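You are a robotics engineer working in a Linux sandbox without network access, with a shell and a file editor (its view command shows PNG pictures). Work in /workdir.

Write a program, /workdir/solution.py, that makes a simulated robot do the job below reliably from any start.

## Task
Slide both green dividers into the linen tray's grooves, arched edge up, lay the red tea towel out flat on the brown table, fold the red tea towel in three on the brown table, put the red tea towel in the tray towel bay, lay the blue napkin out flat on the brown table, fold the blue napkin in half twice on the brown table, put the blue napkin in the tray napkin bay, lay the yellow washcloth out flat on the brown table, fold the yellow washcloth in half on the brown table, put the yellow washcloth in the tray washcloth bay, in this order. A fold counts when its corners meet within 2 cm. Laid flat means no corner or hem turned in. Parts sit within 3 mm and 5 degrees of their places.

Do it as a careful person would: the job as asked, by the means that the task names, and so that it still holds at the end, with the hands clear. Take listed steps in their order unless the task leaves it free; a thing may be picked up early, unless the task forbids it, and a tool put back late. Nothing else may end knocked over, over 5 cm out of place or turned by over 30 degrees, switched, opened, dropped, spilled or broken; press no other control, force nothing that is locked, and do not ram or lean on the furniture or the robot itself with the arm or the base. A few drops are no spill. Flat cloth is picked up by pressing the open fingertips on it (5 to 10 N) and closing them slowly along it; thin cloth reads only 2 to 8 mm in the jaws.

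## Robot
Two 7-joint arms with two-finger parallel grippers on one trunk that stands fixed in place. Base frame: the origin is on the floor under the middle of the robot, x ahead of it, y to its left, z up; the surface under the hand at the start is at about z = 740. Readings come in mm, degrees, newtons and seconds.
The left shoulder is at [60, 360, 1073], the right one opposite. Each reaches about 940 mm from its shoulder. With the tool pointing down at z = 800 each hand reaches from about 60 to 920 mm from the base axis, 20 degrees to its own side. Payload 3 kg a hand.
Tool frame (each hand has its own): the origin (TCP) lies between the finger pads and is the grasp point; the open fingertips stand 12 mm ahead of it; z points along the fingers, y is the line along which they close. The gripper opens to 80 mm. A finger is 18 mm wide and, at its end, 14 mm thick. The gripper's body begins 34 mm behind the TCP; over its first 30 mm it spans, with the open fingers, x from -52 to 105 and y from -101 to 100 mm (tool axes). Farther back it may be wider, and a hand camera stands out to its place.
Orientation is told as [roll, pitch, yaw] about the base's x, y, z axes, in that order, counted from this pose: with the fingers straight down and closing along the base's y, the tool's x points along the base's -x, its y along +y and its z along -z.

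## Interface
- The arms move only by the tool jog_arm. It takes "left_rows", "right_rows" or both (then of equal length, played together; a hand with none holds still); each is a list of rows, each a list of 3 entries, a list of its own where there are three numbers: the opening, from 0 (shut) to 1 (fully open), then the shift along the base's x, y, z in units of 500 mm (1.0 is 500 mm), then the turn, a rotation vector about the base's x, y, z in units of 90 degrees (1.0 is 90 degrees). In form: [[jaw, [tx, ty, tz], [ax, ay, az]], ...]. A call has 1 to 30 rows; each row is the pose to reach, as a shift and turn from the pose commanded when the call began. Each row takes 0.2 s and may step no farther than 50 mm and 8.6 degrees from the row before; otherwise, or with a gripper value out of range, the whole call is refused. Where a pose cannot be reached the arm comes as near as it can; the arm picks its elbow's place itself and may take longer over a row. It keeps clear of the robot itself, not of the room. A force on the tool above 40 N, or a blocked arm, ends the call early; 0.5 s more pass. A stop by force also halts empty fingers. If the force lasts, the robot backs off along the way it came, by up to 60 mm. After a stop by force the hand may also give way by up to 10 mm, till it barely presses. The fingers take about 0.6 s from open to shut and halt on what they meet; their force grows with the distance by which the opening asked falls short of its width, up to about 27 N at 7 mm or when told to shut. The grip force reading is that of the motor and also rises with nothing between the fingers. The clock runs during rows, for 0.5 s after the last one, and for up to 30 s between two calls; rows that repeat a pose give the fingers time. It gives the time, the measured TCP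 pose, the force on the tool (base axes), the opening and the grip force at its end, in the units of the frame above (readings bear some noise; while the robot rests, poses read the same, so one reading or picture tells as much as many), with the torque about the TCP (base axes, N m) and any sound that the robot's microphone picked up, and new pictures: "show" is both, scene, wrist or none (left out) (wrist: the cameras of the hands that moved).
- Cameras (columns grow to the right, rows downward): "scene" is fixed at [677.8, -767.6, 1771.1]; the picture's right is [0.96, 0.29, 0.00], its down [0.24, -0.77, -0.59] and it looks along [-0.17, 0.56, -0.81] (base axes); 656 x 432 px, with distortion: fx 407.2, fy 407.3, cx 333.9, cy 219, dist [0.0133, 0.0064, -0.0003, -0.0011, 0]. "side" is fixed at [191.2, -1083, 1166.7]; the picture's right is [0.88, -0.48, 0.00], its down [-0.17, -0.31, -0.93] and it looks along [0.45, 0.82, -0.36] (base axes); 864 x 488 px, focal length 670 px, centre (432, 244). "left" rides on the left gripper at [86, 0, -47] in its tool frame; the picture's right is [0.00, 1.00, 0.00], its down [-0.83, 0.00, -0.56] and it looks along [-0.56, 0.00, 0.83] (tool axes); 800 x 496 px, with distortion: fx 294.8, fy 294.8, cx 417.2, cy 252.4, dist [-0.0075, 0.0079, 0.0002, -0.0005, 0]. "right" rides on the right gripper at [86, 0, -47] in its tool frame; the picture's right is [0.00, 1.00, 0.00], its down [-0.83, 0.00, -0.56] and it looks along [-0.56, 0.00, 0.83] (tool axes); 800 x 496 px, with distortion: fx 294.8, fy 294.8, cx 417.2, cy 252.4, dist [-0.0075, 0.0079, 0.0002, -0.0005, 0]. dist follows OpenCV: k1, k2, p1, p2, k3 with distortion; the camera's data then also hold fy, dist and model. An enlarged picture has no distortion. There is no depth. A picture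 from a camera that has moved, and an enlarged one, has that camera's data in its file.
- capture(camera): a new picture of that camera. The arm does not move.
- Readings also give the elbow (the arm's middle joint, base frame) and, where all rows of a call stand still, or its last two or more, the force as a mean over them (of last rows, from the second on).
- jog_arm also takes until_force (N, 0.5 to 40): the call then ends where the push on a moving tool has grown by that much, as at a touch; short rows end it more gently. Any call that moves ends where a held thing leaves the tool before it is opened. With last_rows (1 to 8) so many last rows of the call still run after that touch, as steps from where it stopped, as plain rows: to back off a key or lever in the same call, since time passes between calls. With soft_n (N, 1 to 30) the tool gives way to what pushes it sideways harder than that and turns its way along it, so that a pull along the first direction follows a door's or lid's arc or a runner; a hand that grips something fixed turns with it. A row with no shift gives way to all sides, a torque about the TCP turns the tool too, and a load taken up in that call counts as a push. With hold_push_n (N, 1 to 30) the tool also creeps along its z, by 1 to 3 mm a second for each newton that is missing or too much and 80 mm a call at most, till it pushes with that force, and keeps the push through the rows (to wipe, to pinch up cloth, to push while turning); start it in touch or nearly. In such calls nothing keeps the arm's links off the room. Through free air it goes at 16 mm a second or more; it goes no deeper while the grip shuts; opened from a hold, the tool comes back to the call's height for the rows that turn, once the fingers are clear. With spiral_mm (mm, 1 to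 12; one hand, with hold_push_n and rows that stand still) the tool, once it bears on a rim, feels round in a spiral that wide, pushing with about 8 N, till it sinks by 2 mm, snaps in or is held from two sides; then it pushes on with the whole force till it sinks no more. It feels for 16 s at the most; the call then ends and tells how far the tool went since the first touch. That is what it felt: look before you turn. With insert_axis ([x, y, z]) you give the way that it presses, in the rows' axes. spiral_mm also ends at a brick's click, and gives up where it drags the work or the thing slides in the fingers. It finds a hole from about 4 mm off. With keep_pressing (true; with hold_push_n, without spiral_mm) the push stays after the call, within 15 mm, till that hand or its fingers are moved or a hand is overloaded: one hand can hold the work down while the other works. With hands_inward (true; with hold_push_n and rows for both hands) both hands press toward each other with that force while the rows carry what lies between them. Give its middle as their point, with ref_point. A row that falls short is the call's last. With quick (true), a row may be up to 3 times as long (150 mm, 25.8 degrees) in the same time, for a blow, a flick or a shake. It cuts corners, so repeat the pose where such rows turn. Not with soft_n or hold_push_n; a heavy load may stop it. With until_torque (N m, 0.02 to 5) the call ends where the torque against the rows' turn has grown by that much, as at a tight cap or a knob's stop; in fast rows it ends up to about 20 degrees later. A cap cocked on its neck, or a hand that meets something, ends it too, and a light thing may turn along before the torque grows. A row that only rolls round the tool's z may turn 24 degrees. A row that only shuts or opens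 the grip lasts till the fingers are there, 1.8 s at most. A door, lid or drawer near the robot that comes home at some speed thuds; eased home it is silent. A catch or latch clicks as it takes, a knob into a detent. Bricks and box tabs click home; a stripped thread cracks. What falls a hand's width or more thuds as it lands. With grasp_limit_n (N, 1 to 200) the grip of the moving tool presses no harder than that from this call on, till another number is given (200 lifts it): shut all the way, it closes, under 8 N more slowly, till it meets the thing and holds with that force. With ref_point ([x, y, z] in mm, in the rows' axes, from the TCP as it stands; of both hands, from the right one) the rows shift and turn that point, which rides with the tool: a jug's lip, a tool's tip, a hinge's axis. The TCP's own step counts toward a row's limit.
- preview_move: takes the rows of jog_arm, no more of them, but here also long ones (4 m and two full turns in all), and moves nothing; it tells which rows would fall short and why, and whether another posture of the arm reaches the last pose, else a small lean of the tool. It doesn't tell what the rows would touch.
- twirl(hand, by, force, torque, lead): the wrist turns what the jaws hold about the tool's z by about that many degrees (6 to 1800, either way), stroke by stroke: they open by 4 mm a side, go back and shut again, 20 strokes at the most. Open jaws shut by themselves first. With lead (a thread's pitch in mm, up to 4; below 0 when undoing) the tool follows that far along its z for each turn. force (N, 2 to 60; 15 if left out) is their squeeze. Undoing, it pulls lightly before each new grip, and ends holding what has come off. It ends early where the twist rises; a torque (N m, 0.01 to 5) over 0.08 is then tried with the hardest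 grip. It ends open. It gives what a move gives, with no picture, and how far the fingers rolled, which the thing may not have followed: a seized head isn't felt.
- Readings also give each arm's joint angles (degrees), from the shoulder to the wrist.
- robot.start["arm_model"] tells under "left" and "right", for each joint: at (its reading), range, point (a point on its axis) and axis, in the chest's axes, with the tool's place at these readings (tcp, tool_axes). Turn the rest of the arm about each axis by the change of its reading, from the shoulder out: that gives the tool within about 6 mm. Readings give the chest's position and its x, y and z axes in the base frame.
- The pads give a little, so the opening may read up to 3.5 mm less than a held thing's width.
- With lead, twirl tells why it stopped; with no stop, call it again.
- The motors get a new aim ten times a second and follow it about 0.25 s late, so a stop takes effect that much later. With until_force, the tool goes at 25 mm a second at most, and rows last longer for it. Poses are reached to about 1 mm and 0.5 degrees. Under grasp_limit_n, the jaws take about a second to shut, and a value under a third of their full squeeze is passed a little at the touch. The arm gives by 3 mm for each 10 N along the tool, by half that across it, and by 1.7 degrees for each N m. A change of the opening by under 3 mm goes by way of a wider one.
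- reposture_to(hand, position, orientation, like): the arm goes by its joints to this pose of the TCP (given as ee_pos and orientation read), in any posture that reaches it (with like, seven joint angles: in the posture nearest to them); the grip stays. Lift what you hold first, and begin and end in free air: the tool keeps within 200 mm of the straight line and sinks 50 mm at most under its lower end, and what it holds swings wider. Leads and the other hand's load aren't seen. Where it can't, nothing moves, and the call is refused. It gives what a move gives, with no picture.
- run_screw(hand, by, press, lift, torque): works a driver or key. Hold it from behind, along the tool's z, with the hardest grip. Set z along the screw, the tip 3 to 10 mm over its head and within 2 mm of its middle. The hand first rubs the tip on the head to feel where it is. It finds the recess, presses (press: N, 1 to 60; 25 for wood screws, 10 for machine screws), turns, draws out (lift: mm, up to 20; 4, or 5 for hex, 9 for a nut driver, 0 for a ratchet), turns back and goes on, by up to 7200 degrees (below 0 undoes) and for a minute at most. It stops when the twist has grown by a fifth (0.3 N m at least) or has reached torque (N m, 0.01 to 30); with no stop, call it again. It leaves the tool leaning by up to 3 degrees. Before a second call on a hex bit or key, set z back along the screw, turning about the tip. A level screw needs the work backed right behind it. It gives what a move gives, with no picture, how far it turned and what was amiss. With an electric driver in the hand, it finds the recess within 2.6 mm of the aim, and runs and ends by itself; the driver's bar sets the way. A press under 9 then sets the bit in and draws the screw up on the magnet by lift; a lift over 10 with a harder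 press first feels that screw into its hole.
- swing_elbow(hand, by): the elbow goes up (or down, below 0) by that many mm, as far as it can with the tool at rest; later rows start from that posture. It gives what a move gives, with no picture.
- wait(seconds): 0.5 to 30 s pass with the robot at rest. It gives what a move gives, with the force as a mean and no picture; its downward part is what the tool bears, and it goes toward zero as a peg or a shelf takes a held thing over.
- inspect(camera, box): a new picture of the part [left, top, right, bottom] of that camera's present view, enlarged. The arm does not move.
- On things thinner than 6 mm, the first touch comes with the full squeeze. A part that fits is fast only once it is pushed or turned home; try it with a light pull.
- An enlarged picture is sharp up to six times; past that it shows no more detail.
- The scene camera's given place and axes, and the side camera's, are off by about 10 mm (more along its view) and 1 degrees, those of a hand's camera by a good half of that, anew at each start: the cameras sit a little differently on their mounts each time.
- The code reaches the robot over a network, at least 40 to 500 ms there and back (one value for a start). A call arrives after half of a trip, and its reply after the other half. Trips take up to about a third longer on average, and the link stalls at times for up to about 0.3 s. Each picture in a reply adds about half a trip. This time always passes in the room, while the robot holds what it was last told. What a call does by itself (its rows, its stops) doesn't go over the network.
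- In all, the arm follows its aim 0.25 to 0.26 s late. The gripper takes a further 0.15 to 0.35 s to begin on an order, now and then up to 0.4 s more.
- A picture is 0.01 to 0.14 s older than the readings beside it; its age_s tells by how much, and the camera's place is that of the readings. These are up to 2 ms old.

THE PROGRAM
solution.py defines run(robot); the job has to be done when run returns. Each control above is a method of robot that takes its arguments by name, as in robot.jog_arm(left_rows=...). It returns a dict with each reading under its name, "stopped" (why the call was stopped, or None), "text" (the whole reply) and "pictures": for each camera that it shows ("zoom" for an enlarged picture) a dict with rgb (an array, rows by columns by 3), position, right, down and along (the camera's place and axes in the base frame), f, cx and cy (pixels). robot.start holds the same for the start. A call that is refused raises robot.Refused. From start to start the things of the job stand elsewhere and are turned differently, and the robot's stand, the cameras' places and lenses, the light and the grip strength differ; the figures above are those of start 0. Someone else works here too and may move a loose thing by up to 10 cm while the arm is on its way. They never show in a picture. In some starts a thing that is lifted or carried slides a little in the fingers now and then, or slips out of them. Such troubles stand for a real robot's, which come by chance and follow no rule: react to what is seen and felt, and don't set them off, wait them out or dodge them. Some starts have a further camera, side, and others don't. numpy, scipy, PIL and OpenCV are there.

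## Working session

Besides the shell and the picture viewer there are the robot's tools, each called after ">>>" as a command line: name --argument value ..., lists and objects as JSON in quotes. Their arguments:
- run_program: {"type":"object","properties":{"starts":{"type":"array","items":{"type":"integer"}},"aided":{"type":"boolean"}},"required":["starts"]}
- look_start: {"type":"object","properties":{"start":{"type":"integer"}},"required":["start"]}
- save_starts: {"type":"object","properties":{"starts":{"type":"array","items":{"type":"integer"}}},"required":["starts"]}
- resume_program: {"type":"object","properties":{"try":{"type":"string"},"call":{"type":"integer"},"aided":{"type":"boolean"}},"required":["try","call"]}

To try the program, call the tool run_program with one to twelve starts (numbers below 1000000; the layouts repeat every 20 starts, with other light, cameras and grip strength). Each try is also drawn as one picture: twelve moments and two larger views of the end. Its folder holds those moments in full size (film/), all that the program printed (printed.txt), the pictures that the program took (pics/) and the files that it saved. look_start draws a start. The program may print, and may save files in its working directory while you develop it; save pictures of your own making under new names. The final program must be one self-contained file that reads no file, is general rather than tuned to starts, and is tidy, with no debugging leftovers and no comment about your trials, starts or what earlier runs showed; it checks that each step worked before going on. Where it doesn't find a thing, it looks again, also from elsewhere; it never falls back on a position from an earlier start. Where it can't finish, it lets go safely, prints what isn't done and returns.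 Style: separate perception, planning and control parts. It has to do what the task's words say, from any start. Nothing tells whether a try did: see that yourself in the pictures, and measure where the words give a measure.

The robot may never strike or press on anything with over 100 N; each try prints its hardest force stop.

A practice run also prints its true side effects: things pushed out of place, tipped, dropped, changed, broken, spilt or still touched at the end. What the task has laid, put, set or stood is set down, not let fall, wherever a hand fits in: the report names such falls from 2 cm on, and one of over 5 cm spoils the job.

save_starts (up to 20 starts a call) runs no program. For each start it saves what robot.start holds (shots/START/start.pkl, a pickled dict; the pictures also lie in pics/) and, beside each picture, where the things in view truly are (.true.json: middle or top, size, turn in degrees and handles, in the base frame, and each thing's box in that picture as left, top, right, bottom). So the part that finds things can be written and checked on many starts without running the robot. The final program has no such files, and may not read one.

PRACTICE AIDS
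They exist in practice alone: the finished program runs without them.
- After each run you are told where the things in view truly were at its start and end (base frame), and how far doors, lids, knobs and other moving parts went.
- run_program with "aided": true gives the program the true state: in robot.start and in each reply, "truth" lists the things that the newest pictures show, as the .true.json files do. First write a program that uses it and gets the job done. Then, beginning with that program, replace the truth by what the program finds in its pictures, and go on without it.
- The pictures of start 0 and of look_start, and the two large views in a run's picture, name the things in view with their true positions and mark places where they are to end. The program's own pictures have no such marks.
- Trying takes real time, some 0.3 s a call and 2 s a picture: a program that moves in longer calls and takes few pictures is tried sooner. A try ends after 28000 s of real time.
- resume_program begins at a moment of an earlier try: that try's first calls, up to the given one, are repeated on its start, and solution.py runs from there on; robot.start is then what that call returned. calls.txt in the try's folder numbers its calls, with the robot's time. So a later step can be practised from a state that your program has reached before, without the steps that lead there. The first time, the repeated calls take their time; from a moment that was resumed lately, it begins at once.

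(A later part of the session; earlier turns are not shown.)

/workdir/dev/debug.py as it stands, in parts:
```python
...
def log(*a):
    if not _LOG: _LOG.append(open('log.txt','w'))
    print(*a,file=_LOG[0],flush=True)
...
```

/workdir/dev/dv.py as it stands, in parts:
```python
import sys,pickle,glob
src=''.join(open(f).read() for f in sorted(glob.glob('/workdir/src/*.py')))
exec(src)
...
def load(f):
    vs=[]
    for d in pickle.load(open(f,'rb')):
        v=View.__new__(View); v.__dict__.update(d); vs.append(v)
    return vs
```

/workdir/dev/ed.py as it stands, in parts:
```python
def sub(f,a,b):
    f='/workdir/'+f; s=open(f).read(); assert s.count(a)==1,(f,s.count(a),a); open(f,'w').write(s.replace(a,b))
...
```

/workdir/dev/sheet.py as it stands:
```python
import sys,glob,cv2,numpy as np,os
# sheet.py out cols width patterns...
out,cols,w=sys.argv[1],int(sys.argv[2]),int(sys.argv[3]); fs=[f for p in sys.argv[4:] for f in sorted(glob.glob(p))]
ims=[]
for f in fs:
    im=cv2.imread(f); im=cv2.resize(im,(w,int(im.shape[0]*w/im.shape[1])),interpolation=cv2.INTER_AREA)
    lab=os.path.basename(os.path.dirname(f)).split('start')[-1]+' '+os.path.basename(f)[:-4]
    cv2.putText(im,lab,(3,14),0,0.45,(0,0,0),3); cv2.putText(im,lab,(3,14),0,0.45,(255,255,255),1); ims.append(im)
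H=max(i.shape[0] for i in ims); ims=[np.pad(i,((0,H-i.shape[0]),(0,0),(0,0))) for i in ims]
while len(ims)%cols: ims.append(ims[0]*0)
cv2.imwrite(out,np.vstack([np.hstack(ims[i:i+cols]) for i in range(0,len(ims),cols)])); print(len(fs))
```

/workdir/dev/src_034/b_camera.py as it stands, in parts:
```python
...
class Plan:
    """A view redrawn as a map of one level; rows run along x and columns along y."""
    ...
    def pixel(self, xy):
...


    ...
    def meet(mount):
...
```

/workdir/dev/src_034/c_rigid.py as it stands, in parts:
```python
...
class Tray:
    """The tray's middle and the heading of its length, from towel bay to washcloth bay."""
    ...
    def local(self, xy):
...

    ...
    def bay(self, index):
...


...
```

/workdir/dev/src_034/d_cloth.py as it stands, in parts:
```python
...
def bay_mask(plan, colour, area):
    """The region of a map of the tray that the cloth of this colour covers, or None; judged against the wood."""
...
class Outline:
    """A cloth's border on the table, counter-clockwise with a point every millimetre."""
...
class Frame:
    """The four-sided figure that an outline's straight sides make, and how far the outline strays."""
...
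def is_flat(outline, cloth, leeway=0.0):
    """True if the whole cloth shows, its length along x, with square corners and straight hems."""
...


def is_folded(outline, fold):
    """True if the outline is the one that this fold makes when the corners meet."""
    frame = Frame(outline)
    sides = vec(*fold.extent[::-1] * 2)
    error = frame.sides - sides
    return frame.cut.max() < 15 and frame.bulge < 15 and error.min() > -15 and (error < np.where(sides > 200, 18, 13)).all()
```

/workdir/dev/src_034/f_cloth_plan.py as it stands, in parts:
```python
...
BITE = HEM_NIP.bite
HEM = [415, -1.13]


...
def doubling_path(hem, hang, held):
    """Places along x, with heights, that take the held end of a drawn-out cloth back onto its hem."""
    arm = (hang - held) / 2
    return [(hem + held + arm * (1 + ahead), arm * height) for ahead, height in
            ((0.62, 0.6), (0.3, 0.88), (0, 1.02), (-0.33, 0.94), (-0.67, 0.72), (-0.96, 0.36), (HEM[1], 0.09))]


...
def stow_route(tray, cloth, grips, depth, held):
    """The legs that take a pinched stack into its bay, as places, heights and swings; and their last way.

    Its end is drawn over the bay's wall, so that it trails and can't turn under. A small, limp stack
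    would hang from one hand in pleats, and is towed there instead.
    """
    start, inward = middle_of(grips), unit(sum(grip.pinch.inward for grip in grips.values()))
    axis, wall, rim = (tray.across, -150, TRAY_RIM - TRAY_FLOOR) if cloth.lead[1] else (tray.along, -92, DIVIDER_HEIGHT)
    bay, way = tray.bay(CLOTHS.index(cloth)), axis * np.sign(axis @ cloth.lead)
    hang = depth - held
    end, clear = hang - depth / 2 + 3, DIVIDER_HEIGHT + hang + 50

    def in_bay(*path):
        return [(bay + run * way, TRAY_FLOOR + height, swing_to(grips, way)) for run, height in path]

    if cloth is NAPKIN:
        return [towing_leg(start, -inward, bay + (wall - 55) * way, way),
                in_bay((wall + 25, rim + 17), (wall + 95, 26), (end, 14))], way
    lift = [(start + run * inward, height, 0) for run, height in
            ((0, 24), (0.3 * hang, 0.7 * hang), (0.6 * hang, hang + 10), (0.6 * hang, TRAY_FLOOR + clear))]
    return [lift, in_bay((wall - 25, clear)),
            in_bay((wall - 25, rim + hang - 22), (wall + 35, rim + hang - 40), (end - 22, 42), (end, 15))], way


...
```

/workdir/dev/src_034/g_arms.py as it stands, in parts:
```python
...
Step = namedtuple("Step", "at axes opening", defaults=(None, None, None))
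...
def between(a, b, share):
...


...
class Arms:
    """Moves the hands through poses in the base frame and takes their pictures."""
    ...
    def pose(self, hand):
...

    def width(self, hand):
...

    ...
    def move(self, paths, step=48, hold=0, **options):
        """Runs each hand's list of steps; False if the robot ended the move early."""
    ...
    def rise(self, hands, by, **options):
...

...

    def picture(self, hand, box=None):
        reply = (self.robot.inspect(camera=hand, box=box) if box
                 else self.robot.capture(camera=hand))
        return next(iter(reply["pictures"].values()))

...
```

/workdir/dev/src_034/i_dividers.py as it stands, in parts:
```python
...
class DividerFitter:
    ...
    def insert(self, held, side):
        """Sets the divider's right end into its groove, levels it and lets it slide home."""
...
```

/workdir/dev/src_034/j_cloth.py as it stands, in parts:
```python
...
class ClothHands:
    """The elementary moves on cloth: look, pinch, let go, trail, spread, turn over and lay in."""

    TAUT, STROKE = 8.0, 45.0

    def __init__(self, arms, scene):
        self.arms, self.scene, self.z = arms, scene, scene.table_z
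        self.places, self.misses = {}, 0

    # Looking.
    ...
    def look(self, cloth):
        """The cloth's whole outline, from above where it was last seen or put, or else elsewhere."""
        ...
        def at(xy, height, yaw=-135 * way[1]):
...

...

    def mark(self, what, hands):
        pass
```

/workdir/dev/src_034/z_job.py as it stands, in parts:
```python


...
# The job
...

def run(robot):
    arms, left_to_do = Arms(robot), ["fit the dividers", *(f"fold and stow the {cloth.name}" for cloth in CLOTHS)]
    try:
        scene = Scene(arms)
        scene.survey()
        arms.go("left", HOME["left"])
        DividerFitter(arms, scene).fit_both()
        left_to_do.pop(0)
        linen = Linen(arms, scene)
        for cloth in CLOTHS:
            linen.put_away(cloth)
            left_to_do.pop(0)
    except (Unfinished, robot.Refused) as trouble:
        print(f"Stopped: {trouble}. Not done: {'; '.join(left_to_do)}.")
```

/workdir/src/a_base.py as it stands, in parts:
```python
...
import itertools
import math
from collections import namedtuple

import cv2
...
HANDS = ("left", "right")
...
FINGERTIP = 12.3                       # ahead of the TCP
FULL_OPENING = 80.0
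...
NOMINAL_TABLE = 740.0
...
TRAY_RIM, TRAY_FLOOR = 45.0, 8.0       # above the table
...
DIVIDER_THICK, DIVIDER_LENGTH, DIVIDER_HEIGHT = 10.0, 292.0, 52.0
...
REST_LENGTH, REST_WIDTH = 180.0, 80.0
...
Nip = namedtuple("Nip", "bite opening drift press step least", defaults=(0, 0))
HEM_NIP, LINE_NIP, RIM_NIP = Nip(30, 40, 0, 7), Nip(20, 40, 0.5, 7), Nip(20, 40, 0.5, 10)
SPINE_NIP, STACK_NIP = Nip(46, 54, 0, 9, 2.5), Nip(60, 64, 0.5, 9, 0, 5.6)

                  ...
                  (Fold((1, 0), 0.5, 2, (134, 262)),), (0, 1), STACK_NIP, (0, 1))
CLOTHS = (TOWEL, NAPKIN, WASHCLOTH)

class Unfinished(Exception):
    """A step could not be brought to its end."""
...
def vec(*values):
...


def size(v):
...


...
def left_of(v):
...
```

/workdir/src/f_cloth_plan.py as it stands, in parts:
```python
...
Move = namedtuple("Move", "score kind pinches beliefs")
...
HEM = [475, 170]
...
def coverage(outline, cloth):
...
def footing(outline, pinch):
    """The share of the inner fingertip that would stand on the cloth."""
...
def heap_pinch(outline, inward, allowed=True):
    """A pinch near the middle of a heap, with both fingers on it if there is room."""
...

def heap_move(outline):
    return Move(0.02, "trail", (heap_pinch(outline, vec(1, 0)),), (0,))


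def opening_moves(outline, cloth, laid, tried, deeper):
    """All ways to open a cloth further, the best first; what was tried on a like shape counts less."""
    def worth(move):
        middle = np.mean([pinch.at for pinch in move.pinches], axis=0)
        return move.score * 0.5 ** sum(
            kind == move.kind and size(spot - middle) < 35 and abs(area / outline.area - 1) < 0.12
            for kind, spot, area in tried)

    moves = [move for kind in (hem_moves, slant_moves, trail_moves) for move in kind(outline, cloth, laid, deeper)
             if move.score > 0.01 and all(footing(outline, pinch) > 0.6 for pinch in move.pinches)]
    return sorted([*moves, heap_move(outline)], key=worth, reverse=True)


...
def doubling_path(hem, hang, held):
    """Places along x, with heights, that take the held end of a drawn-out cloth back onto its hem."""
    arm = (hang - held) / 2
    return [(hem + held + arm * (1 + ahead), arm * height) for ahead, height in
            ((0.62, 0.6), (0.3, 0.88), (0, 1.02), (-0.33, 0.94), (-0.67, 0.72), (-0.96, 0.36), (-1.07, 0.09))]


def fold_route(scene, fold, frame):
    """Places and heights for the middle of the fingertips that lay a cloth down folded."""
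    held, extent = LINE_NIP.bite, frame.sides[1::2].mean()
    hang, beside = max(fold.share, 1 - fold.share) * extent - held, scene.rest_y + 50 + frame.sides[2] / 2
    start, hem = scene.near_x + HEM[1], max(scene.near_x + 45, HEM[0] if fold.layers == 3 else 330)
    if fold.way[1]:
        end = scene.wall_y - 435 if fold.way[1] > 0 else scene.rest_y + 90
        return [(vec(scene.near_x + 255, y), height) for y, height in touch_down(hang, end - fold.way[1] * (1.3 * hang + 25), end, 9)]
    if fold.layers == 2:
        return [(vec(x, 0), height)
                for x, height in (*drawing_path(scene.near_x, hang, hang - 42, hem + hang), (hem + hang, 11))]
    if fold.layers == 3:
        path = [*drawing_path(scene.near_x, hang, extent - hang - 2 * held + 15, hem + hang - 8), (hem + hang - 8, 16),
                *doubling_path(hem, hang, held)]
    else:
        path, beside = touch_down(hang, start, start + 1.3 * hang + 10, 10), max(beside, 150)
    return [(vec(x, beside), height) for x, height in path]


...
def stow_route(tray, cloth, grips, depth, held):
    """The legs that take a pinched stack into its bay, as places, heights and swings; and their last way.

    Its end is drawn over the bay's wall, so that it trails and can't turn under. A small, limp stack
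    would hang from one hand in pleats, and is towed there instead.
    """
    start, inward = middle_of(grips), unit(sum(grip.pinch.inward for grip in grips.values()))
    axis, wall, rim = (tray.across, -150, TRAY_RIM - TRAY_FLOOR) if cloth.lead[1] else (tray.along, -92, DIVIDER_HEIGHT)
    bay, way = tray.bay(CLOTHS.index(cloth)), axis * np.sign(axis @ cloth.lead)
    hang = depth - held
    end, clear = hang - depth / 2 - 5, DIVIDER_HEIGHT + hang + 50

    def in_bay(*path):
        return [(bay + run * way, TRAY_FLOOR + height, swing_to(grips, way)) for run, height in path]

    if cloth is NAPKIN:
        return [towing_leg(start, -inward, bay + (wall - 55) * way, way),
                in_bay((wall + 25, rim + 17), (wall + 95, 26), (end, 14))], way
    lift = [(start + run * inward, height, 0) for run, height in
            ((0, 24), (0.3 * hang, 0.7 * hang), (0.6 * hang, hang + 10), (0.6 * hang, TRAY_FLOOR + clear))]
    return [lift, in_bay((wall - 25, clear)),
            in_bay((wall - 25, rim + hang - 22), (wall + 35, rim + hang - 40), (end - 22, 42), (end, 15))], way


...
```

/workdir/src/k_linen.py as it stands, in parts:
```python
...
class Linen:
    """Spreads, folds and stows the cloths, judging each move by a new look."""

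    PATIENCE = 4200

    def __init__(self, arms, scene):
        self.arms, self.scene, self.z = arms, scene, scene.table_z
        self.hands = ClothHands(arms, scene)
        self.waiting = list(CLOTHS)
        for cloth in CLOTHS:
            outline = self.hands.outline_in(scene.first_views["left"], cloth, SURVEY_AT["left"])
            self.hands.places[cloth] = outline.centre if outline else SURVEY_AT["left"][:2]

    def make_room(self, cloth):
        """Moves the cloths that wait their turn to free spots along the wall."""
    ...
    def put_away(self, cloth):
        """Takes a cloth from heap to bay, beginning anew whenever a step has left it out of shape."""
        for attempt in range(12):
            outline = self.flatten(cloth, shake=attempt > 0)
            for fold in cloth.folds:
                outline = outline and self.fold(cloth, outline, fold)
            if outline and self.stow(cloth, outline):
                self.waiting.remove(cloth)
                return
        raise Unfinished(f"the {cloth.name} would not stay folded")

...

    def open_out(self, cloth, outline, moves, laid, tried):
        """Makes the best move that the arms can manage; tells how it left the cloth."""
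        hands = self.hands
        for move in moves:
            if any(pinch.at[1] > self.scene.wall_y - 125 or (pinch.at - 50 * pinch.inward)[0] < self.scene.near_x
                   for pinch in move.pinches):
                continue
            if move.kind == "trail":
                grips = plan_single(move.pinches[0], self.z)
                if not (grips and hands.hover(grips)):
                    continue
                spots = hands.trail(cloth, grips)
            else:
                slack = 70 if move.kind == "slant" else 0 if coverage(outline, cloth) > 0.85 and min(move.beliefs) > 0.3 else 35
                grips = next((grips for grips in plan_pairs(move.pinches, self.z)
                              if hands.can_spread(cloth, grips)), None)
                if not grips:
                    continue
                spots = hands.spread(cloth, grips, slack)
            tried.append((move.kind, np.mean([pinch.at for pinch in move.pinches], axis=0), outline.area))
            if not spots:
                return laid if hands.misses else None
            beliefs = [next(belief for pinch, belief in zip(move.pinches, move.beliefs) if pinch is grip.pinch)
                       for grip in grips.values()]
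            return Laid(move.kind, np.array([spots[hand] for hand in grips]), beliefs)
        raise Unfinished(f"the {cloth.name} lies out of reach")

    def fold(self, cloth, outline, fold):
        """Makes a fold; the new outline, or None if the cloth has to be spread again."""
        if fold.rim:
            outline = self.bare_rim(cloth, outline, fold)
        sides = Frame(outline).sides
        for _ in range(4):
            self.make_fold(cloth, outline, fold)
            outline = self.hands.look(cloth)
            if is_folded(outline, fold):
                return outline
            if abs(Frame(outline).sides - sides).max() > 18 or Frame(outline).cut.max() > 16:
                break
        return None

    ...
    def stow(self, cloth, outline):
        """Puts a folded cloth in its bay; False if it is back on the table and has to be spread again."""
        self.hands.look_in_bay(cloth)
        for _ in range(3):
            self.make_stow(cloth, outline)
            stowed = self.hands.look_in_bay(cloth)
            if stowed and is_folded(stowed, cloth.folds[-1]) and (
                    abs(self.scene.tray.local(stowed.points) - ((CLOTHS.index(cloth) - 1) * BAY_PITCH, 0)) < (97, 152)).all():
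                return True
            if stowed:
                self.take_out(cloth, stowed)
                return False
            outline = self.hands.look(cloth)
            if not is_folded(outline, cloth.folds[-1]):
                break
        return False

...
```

View /workdir/v/a.png

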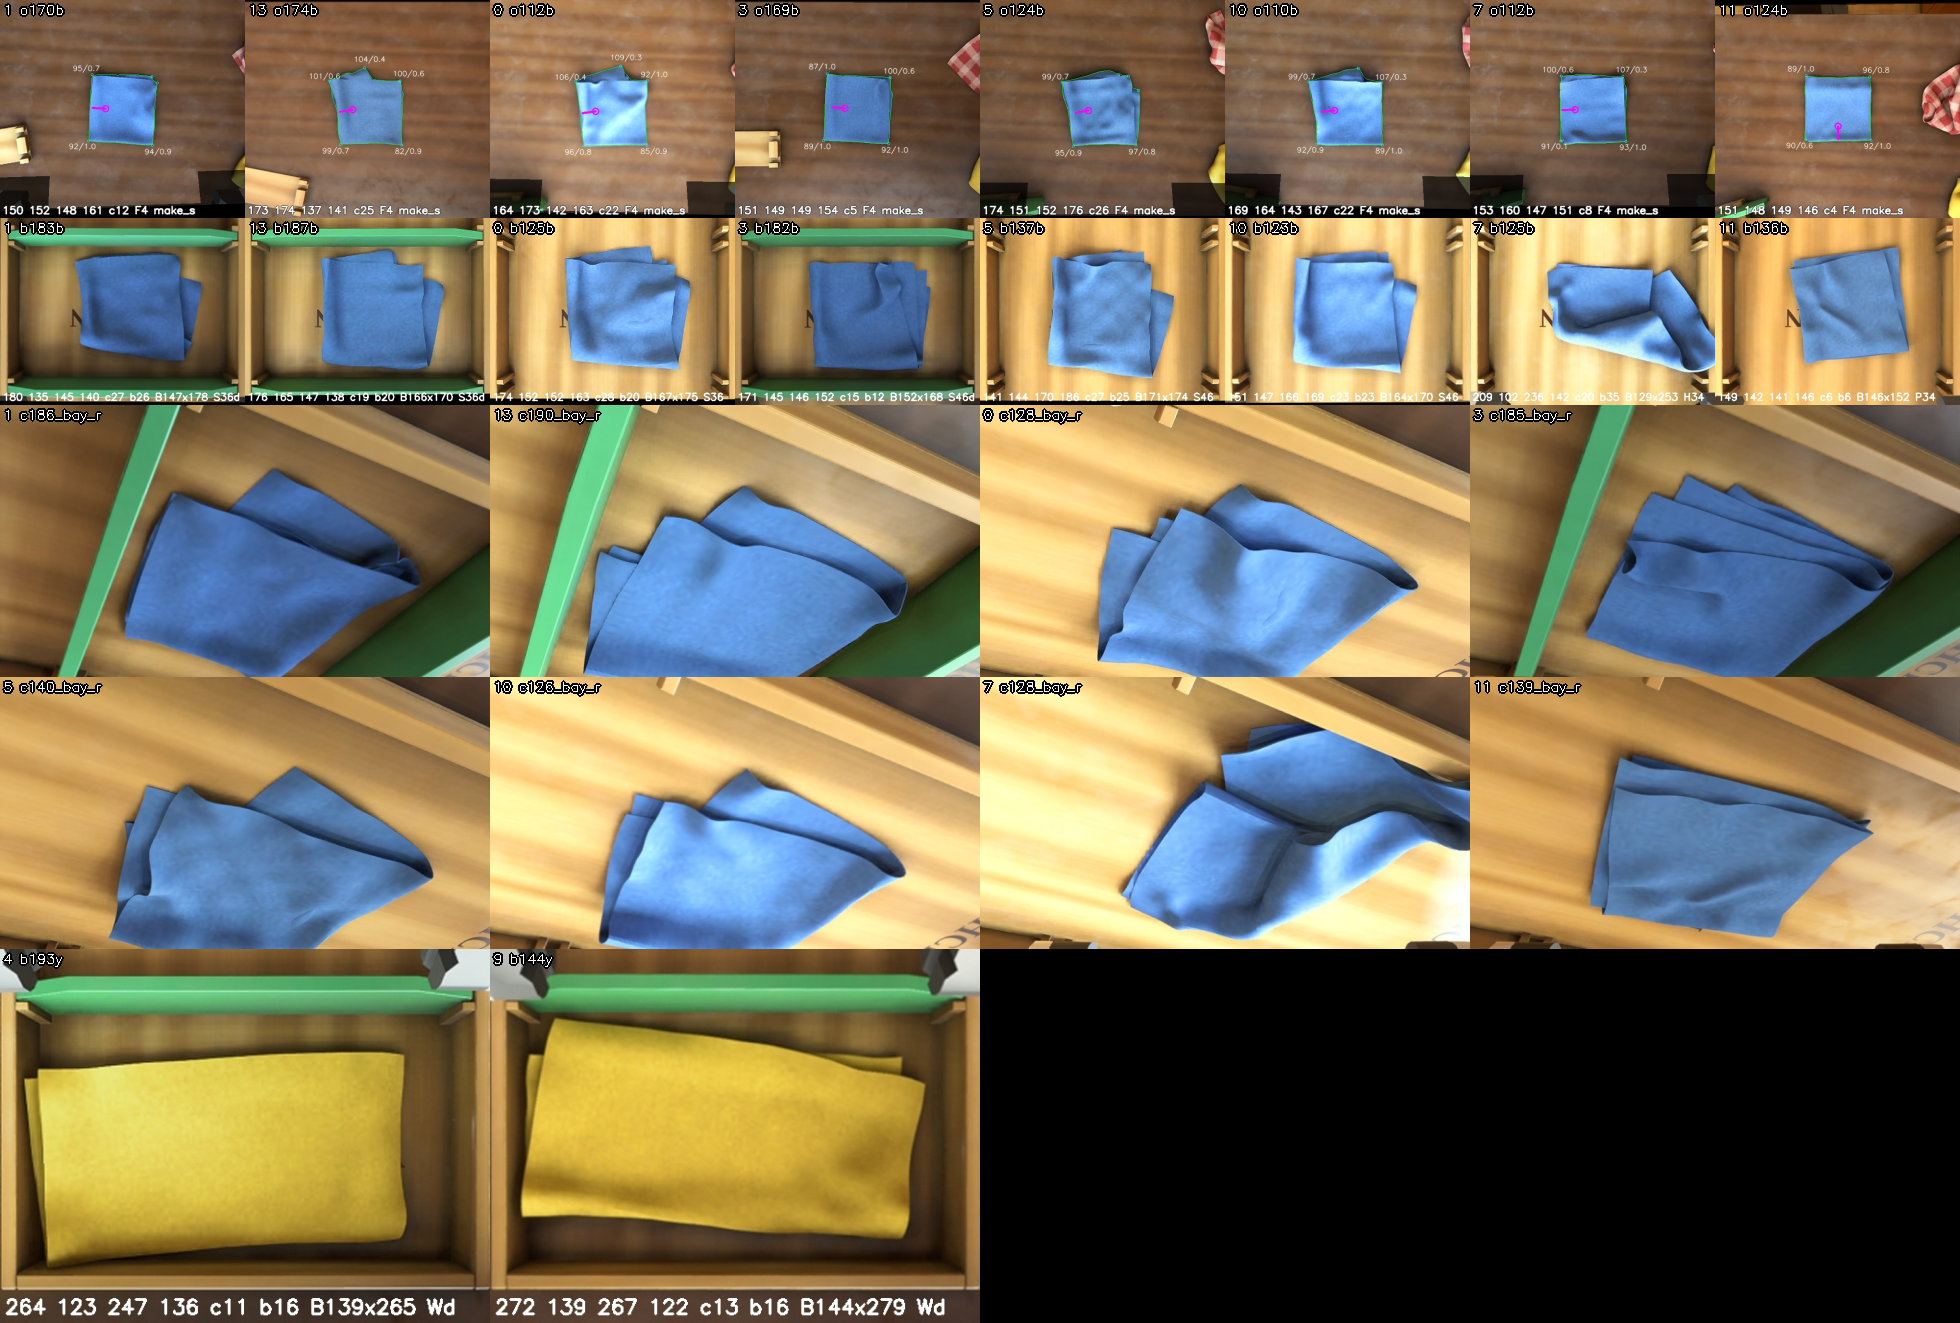

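```bash
cd /workdir; ls -l --time-style=full-iso runs/035_start4/{solution.py,log.txt,o*.jpg} runs/035_start9/{log.txt,o*.jpg} solution.py | awk '{print $7,$9}' | cut -c1-8,19-; python3 dev/sheet.py v/a.png 8 245 runs/035_start8/o*b.jpg runs/035_start17/o*b.jpg runs/035_start4/o*y.jpg $(ls runs/035_start1/o*b.jpg | tail -3); python3 dev/sheet.py v/b.png 7 280 runs/035_start{1,13,0,3,5,10,7,11}/f*_pre_*.jpg runs/034_start{0,5,7,10,11,17}/f*_pre_*.jpg; python3 -c "
import cv2,numpy as np
a,b=cv2.imread('v/a.png'),cv2.imread('v/b.png'); m=np.vstack([a,b]); cv2.imwrite('v/a.png',m[m.max((1,2))>0])"; grep -a "STOP.*limit" runs/035_start8/log.txt | cut -c1-300; ls runs/025_start11 | tail -5; nproc
```

```text
17:29:42 runs/035_start4/log.txt
17:19:35 runs/035_start4/o068r.jpg
17:21:02 runs/035_start4/o078b.jpg
17:22:15 runs/035_start4/o088y.jpg
17:23:28 runs/035_start4/o099y.jpg
17:23:54 runs/035_start4/o109y.jpg
17:24:56 runs/035_start4/o120y.jpg
17:25:58 runs/035_start4/o135y.jpg
17:26:57 runs/035_start4/o150y.jpg
17:27:48 runs/035_start4/o165y.jpg
17:28:50 runs/035_start4/o179y.jpg
17:11:52 runs/035_start4/solution.py
17:28:57 runs/035_start9/log.txt
17:19:47 runs/035_start9/o069r.jpg
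17:21:40 runs/035_start9/o079b.jpg
17:23:28 runs/035_start9/o090y.jpg
17:25:04 runs/035_start9/o101y.jpg
17:26:20 runs/035_start9/o117y.jpg
17:27:47 runs/035_start9/o131y.jpg
17:04:13 solution.py
24
14
[132] shut_on<pinch t=298.3 STOP in row 6 (right hand): the force on the tool passed its limit at 40 N (the readings are from l:[439.9,163.2,771.8][-0.2,0.3,-56.7] F[-0.1  0.3  0.2] w39.2 g0.0 J[26,20,1,149,-2,11,-28] E[229,276,1342] r:[586.8,-61.2,772.2][0.2,0.1,123.3] F[ 0.9 -0.2  0.9] w40.1 g0.0 
p294.pkl
p296.pkl
p307.pkl
printed.txt
solution.py
2
```

View /workdir/v/a.png

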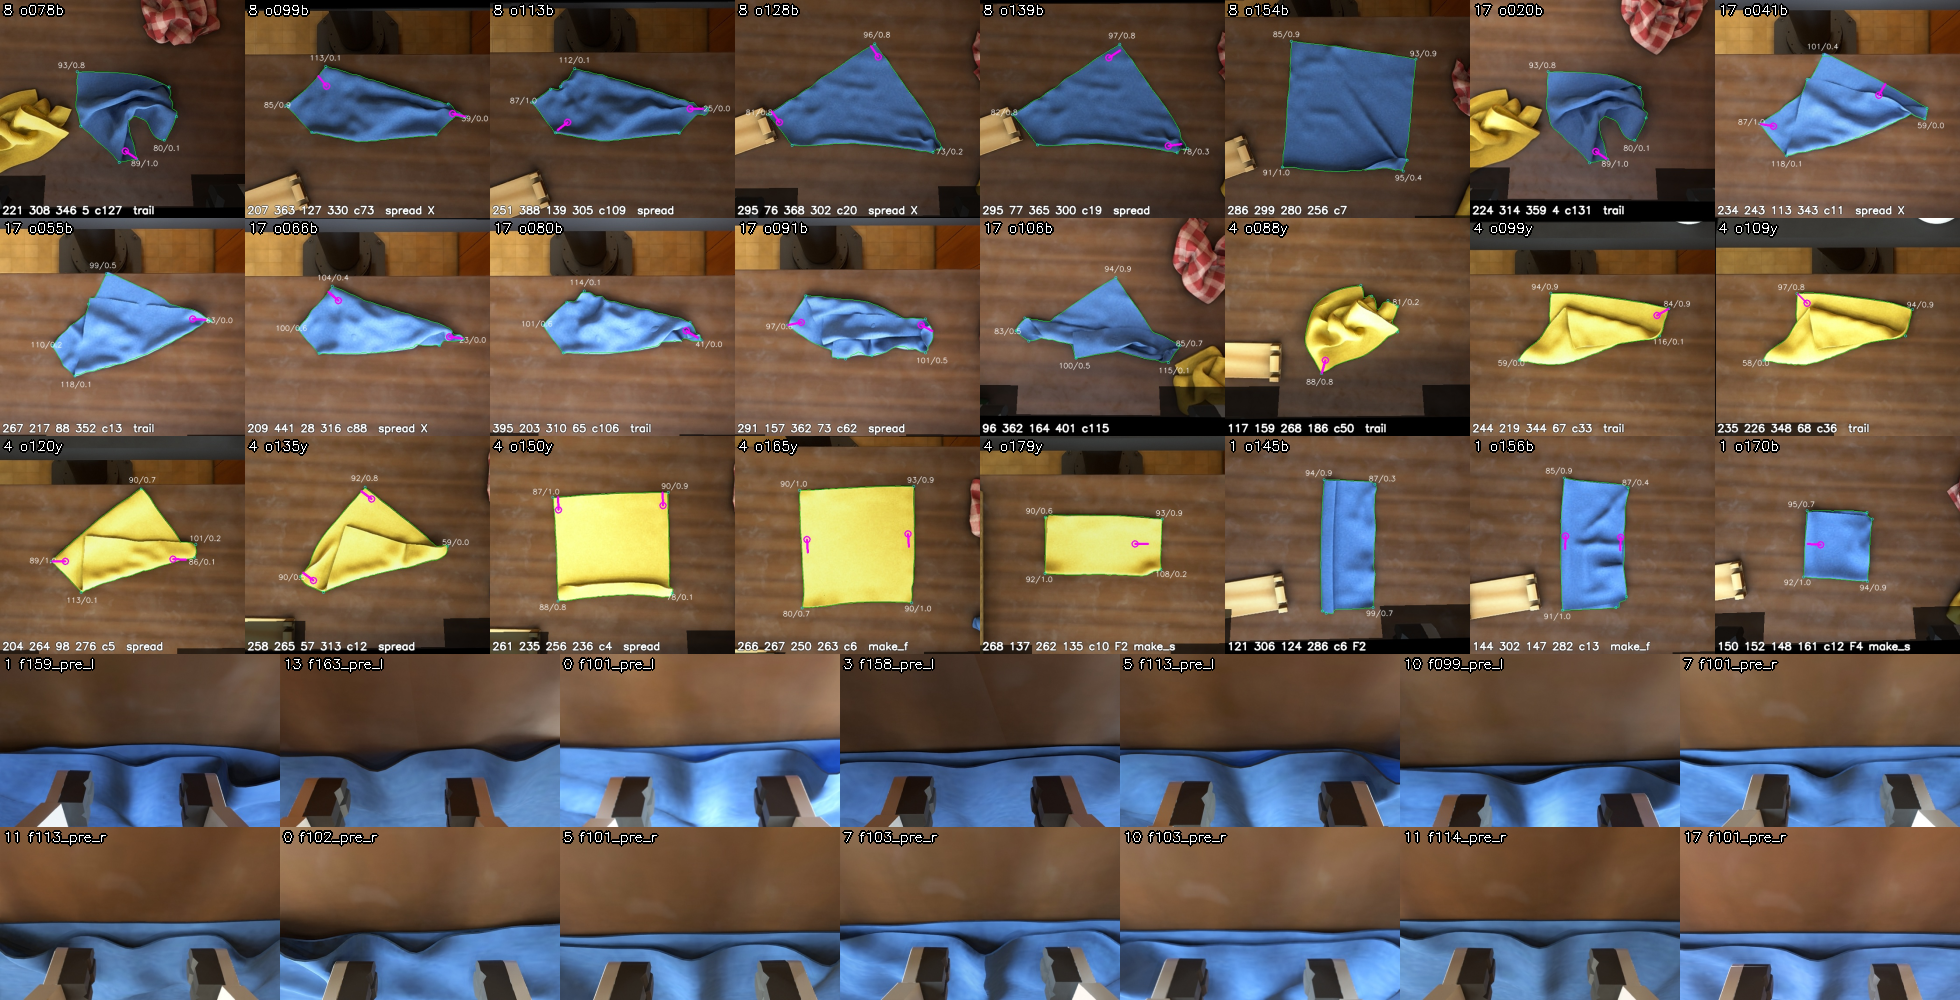

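```bash
cd /workdir; for r in 034 035; do for d in runs/${r}_start*; do echo $d $(stat -c %y $d/solution.py $(ls $d/o*.jpg | head -1) $d/log.txt $d/film.png | cut -c12-19) $(grep -a -o "t=[0-9.]*" $d/log.txt | tail -1) $(grep -a -B3 -m1 LOOK $d/log.txt | grep -a -o "t=[0-9.]*" | tail -1); done; done; cat src/i_dividers.py | sed -n 55,188p
```

```text
runs/034_start0 16:35:44 16:37:22 16:54:13 00:00:00 t=373.9 t=24.6
runs/034_start10 16:35:43 16:37:24 16:49:27 00:00:00 t=363.4 t=26.6
runs/034_start11 16:35:09 16:36:46 16:52:04 00:00:00 t=391.7 t=25.4
runs/034_start15 16:35:43 16:40:50 16:53:28 00:00:00 t=481.9 t=142.7
runs/034_start16 16:36:21 16:41:22 16:54:04 00:00:00 t=477.6 t=139.4
runs/034_start17 16:35:08 16:37:00 16:54:29 00:00:00 t=395.8 t=27.1
runs/034_start19 16:36:20 16:45:58 16:49:16 00:00:00 t=381.9 t=294.6
runs/034_start4 16:36:20 16:38:03 16:47:52 00:00:00 t=282.6 t=27.6
runs/034_start5 16:35:42 16:37:22 16:54:14 00:00:00 t=369.1 t=25.2
runs/034_start6 16:36:19 16:37:47 16:44:25 00:00:00 t=241.8 t=25.8
runs/034_start7 16:35:09 16:36:58 16:54:15 00:00:00 t=372.6 t=25.9
runs/034_start9 16:35:08 16:40:14 16:53:00 00:00:00 t=471.8 t=139.3
runs/035_start0 17:11:53 17:14:20 17:27:59 00:00:00 t=357.8 t=25.2
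runs/035_start1 17:10:41 17:18:04 17:29:38 00:00:00 t=445.2 t=128.8
runs/035_start10 17:13:00 17:15:12 17:31:13 00:00:00 t=362.2 t=24.1
runs/035_start11 17:11:52 17:15:15 17:30:34 00:00:00 t=395.7 t=22.6
runs/035_start13 17:13:00 17:19:35 17:30:21 00:00:00 t=447.0 t=130.1
runs/035_start17 17:10:40 17:13:26 17:26:37 00:00:00 t=328.7 t=27.6
runs/035_start3 17:11:53 17:19:03 17:33:54 00:00:00 t=486.1 t=130.0
runs/035_start4 17:11:52 17:19:35 17:29:42 00:00:00 t=513.9 t=144.3
runs/035_start5 17:12:55 17:15:10 17:32:45 00:00:00 t=417.0 t=25.2
runs/035_start7 17:10:39 17:13:41 17:27:54 00:00:00 t=367.2 t=23.9
runs/035_start8 17:10:41 17:17:57 17:26:43 00:00:00 t=356.4 t=125.0
runs/035_start9 17:12:59 17:19:47 17:28:57 00:00:00 t=357.8 t=137.7
        return [divider for divider in found if self.is_loose(divider)] or None

    def is_loose(self, divider):
        return not any(is_seated(divider, self.scene.tray, side, self.floor_z) for side in self.filled)

    def loose_patches(self, view):
        tray = self.scene.tray
        return [(spot, angle) for spot, angle in GreenShapes(view).patches(self.rim_z)
                if size(spot - view.at[:2]) < 420
                and not any(size(spot - tray.groove(side)) < 20
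                            and abs(toward(angle) @ tray.along) < 0.06 for side in self.filled)]

    def find_loose(self):
        """The pose of a divider that is in no groove yet; a standing one if there is one."""
        places = self.hints[:1] + [self.clear_spot + (220, -120), self.scene.tray.middle, self.clear_spot]
        for variant, place in enumerate(places):
            view = self.arms.view_from("right", overhead("right", lifted(place, self.rim_z), 330, 180))
            for spot in sorted(self.loose_patches(view), key=lambda patch: size(patch[0] - place) > 120):
                found = list(filter(self.is_loose, self.measure(*spot, variant=variant)))
                if found:
                    found.sort(key=lambda divider: (not is_standing(divider), divider.at[0]))
                    self.hints = [divider.at[:2] for divider in found[1:]]
                    if self.scene.rest_y is None:
                        self.scene.rest_y = rest_border(found)
                        self.scene.rest_at = np.mean([divider.at[:2] for divider in found], axis=0)
                    return found[0]
        raise Unfinished("a divider was not found")

    # Handling.

    def grip(self, hand, grasp, divider, opening):
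        """Closes a hand on the divider; gives the divider's pose in the tool's frame, or None."""
        arms = self.arms
        arms.move({hand: [raised(grasp, 110), Step(*raised(grasp, 45), opening)]}, hold=1)
        arms.settle(hand, raised(grasp, 45), within=1.5)
        if arms.go(hand, grasp, step=6, hold=1, until_force=8) or size(arms.pose(hand).at - grasp.at) < 5:
            arms.go(hand, opening=0, hold=2)
            if arms.width(hand) > 6:
                return held_pose(arms.pose(hand), divider, arms.width(hand))
        self.let_go(hand, opening)
        return None

    def let_go(self, hand, opening):
        self.arms.go(hand, opening=opening, hold=1)
        self.arms.rise([hand], 90)

    def lift(self, hand, divider):
        """Raises the held divider clear of rest and tray; False if it slipped out."""
        foot_z = (divider.at + divider_corners() @ divider.axes.T)[:, 2].min()
        self.arms.rise([hand], max(self.carry_z - foot_z, 20), step=20, hold=1)
        return self.still_held(hand)

    def still_held(self, hand):
        if self.arms.width(hand) > 6:
            return True
        self.hints.insert(0, self.arms.pose(hand).at[:2])
        self.arms.rise([hand], 60)
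        return False

    def take(self, divider):
        """Gets a divider upright into the right hand, or at least one step nearer to that."""
        table_z = self.scene.table_z
        if is_standing(divider):
            held = self.grip("right", top_grasp(divider), divider, 30)
            return held if held and self.lift("right", divider) else None
        if abs(divider.axes[2, 0]) > 0.99 and size(divider.at[:2] - self.clear_spot) < 40:
            grasp = end_grasp(divider, table_z)
            if feasible("left", grasp) and grasp.axes[0, 1] > 0.7:
                return self.hand_over(divider, grasp)
        grasp = crosswise_grasp(divider, table_z)
        goal = divider_on_table(divider, self.clear_spot, table_z)
        grasp = min((grasp, flipped(grasp)), key=lambda pose: max(
            abs(twist("right", pose)), abs(twist("right", compose(goal, compose(inverse(divider), pose))))))
        held = self.grip("right", grasp, divider, 76)
        if held and self.lift("right", divider):
            self.set_down(held)
        return None

    def set_down(self, held):
        """Puts the right hand's divider on the bare table, to be measured and taken anew."""
        arms = self.arms
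        goal = divider_on_table(compose(arms.pose("right"), held), self.clear_spot, self.scene.table_z)
        pose = compose(goal, inverse(held))
        arms.move({"right": [raised(pose, 110), raised(pose, 60)]})
        if self.still_held("right"):
            arms.go("right", raised(pose, 4), step=6, until_force=4)
            arms.push_down("right", 5, 8)
            self.let_go("right", min(arms.width("right") + 30, FULL_OPENING))
            self.hints.insert(0, self.clear_spot)

    def hand_over(self, divider, grasp):
        """The left hand stands a flat divider up in the air, and the right takes it from above."""
        arms = self.arms
        arms.go("right", Pose(lifted(self.clear_spot + (60, -300), self.rim_z + 250), tool(90)))
        held, taken = self.grip("left", grasp, divider, 76), None
        if held and self.lift("left", divider):
            offer = Pose(lifted(self.clear_spot + (110, 92), self.scene.table_z + 150), tool(-90, 0, 90))
            arms.move({"left": [Step(offer.at + (-60, 0, 20)), offer]}, hold=1)
            if self.still_held("left"):
                upright = compose(arms.pose("left"), held)
                take = top_grasp(upright, shifts=(40,))
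                taken = self.grip("right", take, upright, 40)
                if not taken:
                    arms.go("right", HOME["right"])
                    arms.move({"left": [Step(offer.at + (-60, 0, 20), grasp.axes), raised(grasp, 15)]})
                    arms.push_down("left", 5, 8)
                arms.go("left", opening=FULL_OPENING, hold=1)
                arms.go("left", Pose(arms.aim["left"].at - 70 * arms.aim["left"].axes[:, 2], None))
        arms.move({"left": [raised(arms.aim["left"], 80), HOME["left"]]})
        return taken

    def insert(self, held, side):
        """Sets the divider's right end into its groove, levels it and lets it slide home."""
        arms, tray = self.arms, self.scene.tray
        sense = np.sign(compose(arms.pose("right"), held).axes[1, 1])

        def hand_at(shift, foot, tilt):
            return compose(divider_over_groove(tray, side, sense, shift, self.rim_z + foot, tilt),
                           inverse(held))

        arms.move({"right": [hand_at(2, self.carry_z - self.rim_z, 0), hand_at(2, 14, 3)]}, hold=1)
        if not self.still_held("right"):
            return
        arms.settle("right", hand_at(2, 14, 3))
        arms.move({"right": [hand_at(2, 2, 3), hand_at(-1, 2, 3), hand_at(-1, -2, 1.5), hand_at(-0.5, -6, 0)]},
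                  step=3, soft_n=4)
        arms.push_down("right", 9, 12, soft_n=3)
        if not self.still_held("right"):
            return
        if arms.pose("right").at[2] - hand_at(0, self.floor_z - self.rim_z, 0).at[2] < 12:
            self.let_go("right", 30)
        else:
            arms.rise(["right"], 70, step=15)
            self.set_down(held)
```

```bash
cd /workdir; cp -r src dev/src_035; cp dev/src_034/* src/; PYTHONPATH=dev python3 - <<'EOF'
from ed import *
import re
f='src/a_base.py'
sub(f,"import math\n","import math\nimport time\n")
between(f,"SPINE_NIP, STACK_NIP =","CLOTHS = (",'''TOWEL_NIP, NAPKIN_NIP, WASHCLOTH_NIP = Nip(34, 42, 0, 12, 2.8), Nip(34, 42, 0, 11, 2.5), Nip(60, 64, 0.5, 9, 0, 5.6)

# The cloths, in the order of their bays. For a fold the cloth is pinched along the line at a share
# of its extent from the side that lies farthest along a way, and laid down along that way; it is
# then so many layers thick and, within a slack, so long along x and y. Fingers gather only a layer
# that they touch, so before a second fold a rim of the lower layer is laid bare. A cloth is stowed
# by the side that lies farthest along its handle, and is drawn into its bay along its lead.
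Fold = namedtuple("Fold", "way share layers extent slack rim", defaults=(0,))
Cloth = namedtuple("Cloth", "name colour length width thick folds handle nip lead")
TOWEL = Cloth("red tea towel", "red", 420.0, 252.0, 1.3,
              (Fold((1, 0), 0.672, 3, (138, 257), 13),), (-1, 0), TOWEL_NIP, (-1, 0))
NAPKIN = Cloth("blue napkin", "blue", 290.0, 290.0, 0.9,
               (Fold((0, 1), 0.503, 2, (296, 146), 16), Fold((1, 0), 0.5, 4, (147.5, 147.5), 14, 13)),
               (1, 0), NAPKIN_NIP, (0, -1))
WASHCLOTH = Cloth("yellow washcloth", "yellow", 260.0, 260.0, 3.1,
                  (Fold((1, 0), 0.5, 2, (132, 262), 17),), (0, 1), WASHCLOTH_NIP, (0, 1))
''')
f='src/d_cloth.py'
between(f,"def is_folded(",None,'''def is_folded(outline, fold, leeway=0.0):
    """True if the outline is the one that this fold makes when the corners meet."""
    frame, sides, slack = Frame(outline), vec(*fold.extent[::-1] * 2), fold.slack + leeway
    error = frame.sides - sides
    return (frame.cut.max() < slack - 1 and frame.bulge < slack + 1
            and abs(error).max() < slack and error[sides < 200].max() < 13 + leeway)


def edge_strength(plan):
    """How sharp a straight edge runs through each place of a map; weave and soft shading count little."""
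    light = np.log(plan.rgb.astype(np.float32).mean(-1) + 4)
    slope = np.stack([ndimage.gaussian_filter(light, 0.7, order) - ndimage.gaussian_filter(light, 1.6, order)
                      for order in ((1, 0), (0, 1))], -1)
    grid, strength = np.moveaxis(np.mgrid[-12:13, -12:13], 0, -1), np.zeros_like(light)
    for normal in map(toward, range(0, 180, 10)):
        kernel = np.exp(-0.5 * ((grid @ normal / 0.5) ** 2 + (grid @ left_of(normal) / 6) ** 2))
        strength = np.maximum(strength, abs(cv2.filter2D(slope @ normal, -1, kernel / kernel.sum())))
    return strength


def stray_hem(outline, way):
    """How much of a sharp edge shows on a plain stack over 2 cm from its border, in its half along a way."""
    inner = (ndimage.distance_transform_edt(outline.mask) > 21) & ((outline.plan.xy - outline.centre) @ way > 10)
    return int((edge_strength(outline.plan)[inner] > 0.016).sum())


def is_stowed(outline, cloth, tray, leeway):
    """True if the cloth lies folded within its bay; on the checked towel no hem can be told apart."""
    offsets = tray.local(outline.points) - tray.local(tray.bay(CLOTHS.index(cloth)))
    return ((abs(offsets) < (97, 153)).all() and is_folded(outline, cloth.folds[-1], leeway)
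            and (cloth is TOWEL or stray_hem(outline, vec(0, 1)) < 50 + 15 * leeway))
''')
f='src/f_cloth_plan.py'
sub(f,"HEM = [415, -1.13]\n","")
sub(f,"(HEM[1], 0.09)","(-1.07, 0.09)")
sub(f,"HEM[0] if","475 if")
sub(f,'''    axis, wall, rim = (tray.across, -150, TRAY_RIM - TRAY_FLOOR) if cloth.lead[1] else (tray.along, -92, DIVIDER_HEIGHT)
''','''    axis, wall, rim, beyond = ((tray.across, -150, TRAY_RIM - TRAY_FLOOR, 5) if cloth.lead[1]
                               else (tray.along, -92, DIVIDER_HEIGHT, -5))
''')
sub(f,"hang - depth / 2 + 3,","hang - depth / 2 + beyond,")
sub(f,'''def heap_move(outline):
    return Move(0.02, "trail", (heap_pinch(outline, vec(1, 0)),), (0,))
''','''def heap_move(outline, scene):
    """A draw by the middle of what lies clear of the wall and the table's edge."""
    x, y = np.moveaxis(outline.plan.xy, -1, 0)
    pinch = heap_pinch(outline, vec(1, 0), (x > scene.near_x + 37) & (y < scene.wall_y - 127))
    return Move(0.02, "trail", (pinch,), (0,))
''')
between(f,"def opening_moves(","    def worth(move)",'''def opening_moves(outline, cloth, scene, laid, tried, deeper):
    """All ways to open a cloth further, the best first; what was tried on a like shape counts less."""
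    def has_room(pinch):
        return (footing(outline, pinch) > 0.6 and pinch.at[1] < scene.wall_y - 125
                and all(finger[0] > scene.near_x and size(finger - scene.rest_at) > 0.6 * REST_LENGTH
                        for finger in (pinch.at, pinch.at - 50 * pinch.inward)))

''')
sub(f,"all(footing(outline, pinch) > 0.6 for pinch in move.pinches)]","all(map(has_room, move.pinches))]")
sub(f,"[*moves, heap_move(outline)]","[*moves, heap_move(outline, scene)]")
f='src/j_cloth.py'
s=open(f).read(); s=re.sub(r" +self\.mark\(.*\n","",s); s=s.replace("\n    def mark(self, what, hands):\n        pass\n",""); open(f,'w').write(s)
sub(f,"trail, spread, turn over and lay in","trail, spread, drape and lay in")
f='src/g_arms.py'
sub(f,"    def picture(self, hand, box=None):",'''    def put_down(self):
        """After a broken-off move: lowers whatever is held onto what lies below, lets go and rises."""
        self.aim = {hand: self.pose(hand) for hand in HANDS}
        shut = [hand for hand in HANDS if not self.opening[hand]]
        if shut:
            depth = min(self.aim[hand].at[2] for hand in shut) - NOMINAL_TABLE - 2 * FINGERTIP
            with contextlib.suppress(self.robot.Refused):
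                self.rise(shut, -max(depth, 0), step=20, until_force=5)
                self.move({hand: [Step(opening=min(self.width(hand) + 30, FULL_OPENING))] for hand in shut})
                self.rise(shut, 120)

    def picture(self, hand, box=None):''')
f='src/k_linen.py'
between(f,"    PATIENCE = 4200","        self.waiting = list",'''    def __init__(self, arms, scene, deadline):
        self.arms, self.scene, self.z = arms, scene, scene.table_z
        self.hands, self.deadline, self.leeway = ClothHands(arms, scene), deadline, 0
''')
between(f,"        for attempt in range(12):","    def open_out",'''        for attempt in range(14):
            # Every round leaves creases, so a borderline fold is judged more mildly in later ones.
            self.leeway = np.clip(attempt - 1, 0, 5)
            try:
                outline = self.flatten(cloth, shake=attempt > 0)
                for fold in cloth.folds:
                    outline = outline and self.fold(cloth, outline, fold)
                if outline and self.stow(cloth, outline):
                    self.waiting.remove(cloth)
                    return
            except self.arms.robot.Refused:
                self.arms.put_down()
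        raise Unfinished(f"the {cloth.name} would not stay folded")

    def flatten(self, cloth, shake):
        """The outline of the cloth lying flat; to shake out old folds it is first drawn by its top layer."""
        laid, tried, leeway = None, [], 0
        for count in range(45):
            self.make_room(cloth)
            outline = self.hands.look(cloth)
            moves = opening_moves(outline, cloth, self.scene, laid, tried, 8 * (self.hands.misses % 3))
            if shake and not count:
                moves.insert(0, heap_move(outline, self.scene))
            elif is_flat(outline, cloth, leeway):
                return outline
            if time.monotonic() > self.deadline:
                raise Unfinished("the time is up")
            # Creases that outlast several spreads keep a corner or hem from lying quite straight.
            leeway = min(leeway + 1.5 * (coverage(outline, cloth) > 0.95), 6)
            laid = self.open_out(cloth, outline, moves, laid, tried)
        raise Unfinished(f"the {cloth.name} would not lie flat")

''')
sub(f,'''            if any(pinch.at[1] > self.scene.wall_y - 125 or (pinch.at - 50 * pinch.inward)[0] < self.scene.near_x
                   for pinch in move.pinches):
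                continue
''','''            if move.pinches[0].at[1] > self.scene.wall_y - 125:
                continue
''')
sub(f,"if is_folded(outline, fold):","if is_folded(outline, fold, self.leeway):")
between(f,"            if stowed and is_folded(","                return True","            if stowed and is_stowed(stowed, cloth, self.scene.tray, self.leeway):\n")
sub(f,"if not is_folded(outline, cloth.folds[-1]):","if not is_folded(outline, cloth.folds[-1], self.leeway):")
s=open(f).read().rstrip('\n')+'\n'; open(f,'w').write(s)
f='src/z_job.py'
between(f,"def run(robot):","    try:",'''TIME_LIMIT = 24000  # seconds of real time, after which no cloth is spread anew


def run(robot):
    arms, deadline = Arms(robot), time.monotonic() + TIME_LIMIT
    left_to_do = ["fit the dividers", *(f"fold and stow the {cloth.name}" for cloth in CLOTHS)]
''')
sub(f,"Linen(arms, scene)","Linen(arms, scene, deadline)")
sub(f,"        print(f\"Stopped","        arms.put_down()\n        print(f\"Stopped")
EOF
cat > /tmp/e2.py <<'EOF'
import glob,pickle,re,sys
exec(''.join(open(f).read() for f in sorted(glob.glob('/workdir/src/*.py'))))
rows=[]
for col,rr in (('b',90),('y',150)):
  tiles=[]
  for f in sorted(glob.glob('/workdir/runs/%s_start*/bay*%s.pkl'%(sys.argv[1],col))):
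    im,origin,mid,ang=pickle.load(open(f,'rb')); rgb=cv2.imdecode(im,1)[:,:,::-1]; c={'b':NAPKIN,'y':WASHCLOTH}[col]
    p=Plan.__new__(Plan); p.origin=origin; p.cell=1.0; st=np.arange(len(rgb)); p.xy=origin+np.stack(np.meshgrid(st,st,indexing='ij'),-1); p.rgb=rgb; p.seen=rgb.sum(-1)>0
    m=bay_mask(p,c.colour,(abs(p.xy-mid)<(300,165)).all(-1))
    if m is None: continue
    o=Outline(p,m)
    if not is_folded(o,c.folds[-1],6): continue
    e=edge_strength(p); d=ndimage.distance_transform_edt(m)
    i,j=np.round(p.pixel(o.centre)).astype(int)[::-1]; r=90; j=np.clip(j,rr,400-rr)
    a=rgb[:,:,::-1].copy(); a[(e>0.016)&(d>21)]=(0,0,255); t=cv2.resize(a[i-r:i+r,j-rr:j+rr],None,fx=4/3,fy=4/3)
    cv2.putText(t,f.split('/')[3].replace('_start','/')+' %d %d %d'%(stray_hem(o,vec(0,1)),is_folded(o,c.folds[-1]),is_stowed(o,c,Tray(mid,ang),0)),(3,14),0,.5,(255,255,255),2); tiles.append(t)
  n=8 if col=='b' else 4
  for k in range(0,len(tiles),n): x=np.hstack(tiles[k:k+n]); rows.append(np.pad(x,((0,0),(0,1920-x.shape[1]),(0,0))))
cv2.imwrite('/workdir/v/a.png',np.vstack(rows))
EOF
python3 /tmp/e2.py '0[23][0-9]'; grep -a -h "LOOK" runs/0[12]*_start*/log.txt | awk '{y=$NF; gsub(/\]/,"",y); if (y+0>470) print}' | head -5; python3 -c "
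import cv2; a=cv2.imread('runs/025_start11/film.png'); print(a.shape); h=a.shape[0]; cv2.imwrite('v/b.png',cv2.resize(a[int(h*.55):],None,fx=.6,fy=.6))"
```

```text
   LOOK blue area 0.239 sides [161, 139, 164, 104] true [0.58, 0.01, 0.0, 0.03] hems [] at [726.4 505.5]
   LOOK yellow area 0.268 sides [164, 66, 158, 94] true [0.0, 0.75, 0.0, 0.0] hems [0.0, 0.0, 0.0] at [472.2 511.2]
   LOOK yellow area 0.284 sides [156, 86, 157, 109] true [0.0, 0.01, 0.05, 0.08] hems [0.0, 0.0] at [756.2 499.7]
   LOOK red area 0.204 sides [194, 106, 153, 177] true [0.01, 0.0, 0.39, 0.0] hems [0.0] at [464.8 500.8]
   LOOK blue area 0.273 sides [162, 156, 130, 124] true [0.12, 0.06, 0.07, 0.0] hems [0.01, 0.0, 0.0] at [728.9 495.9]
(1000, 1280, 3)
```

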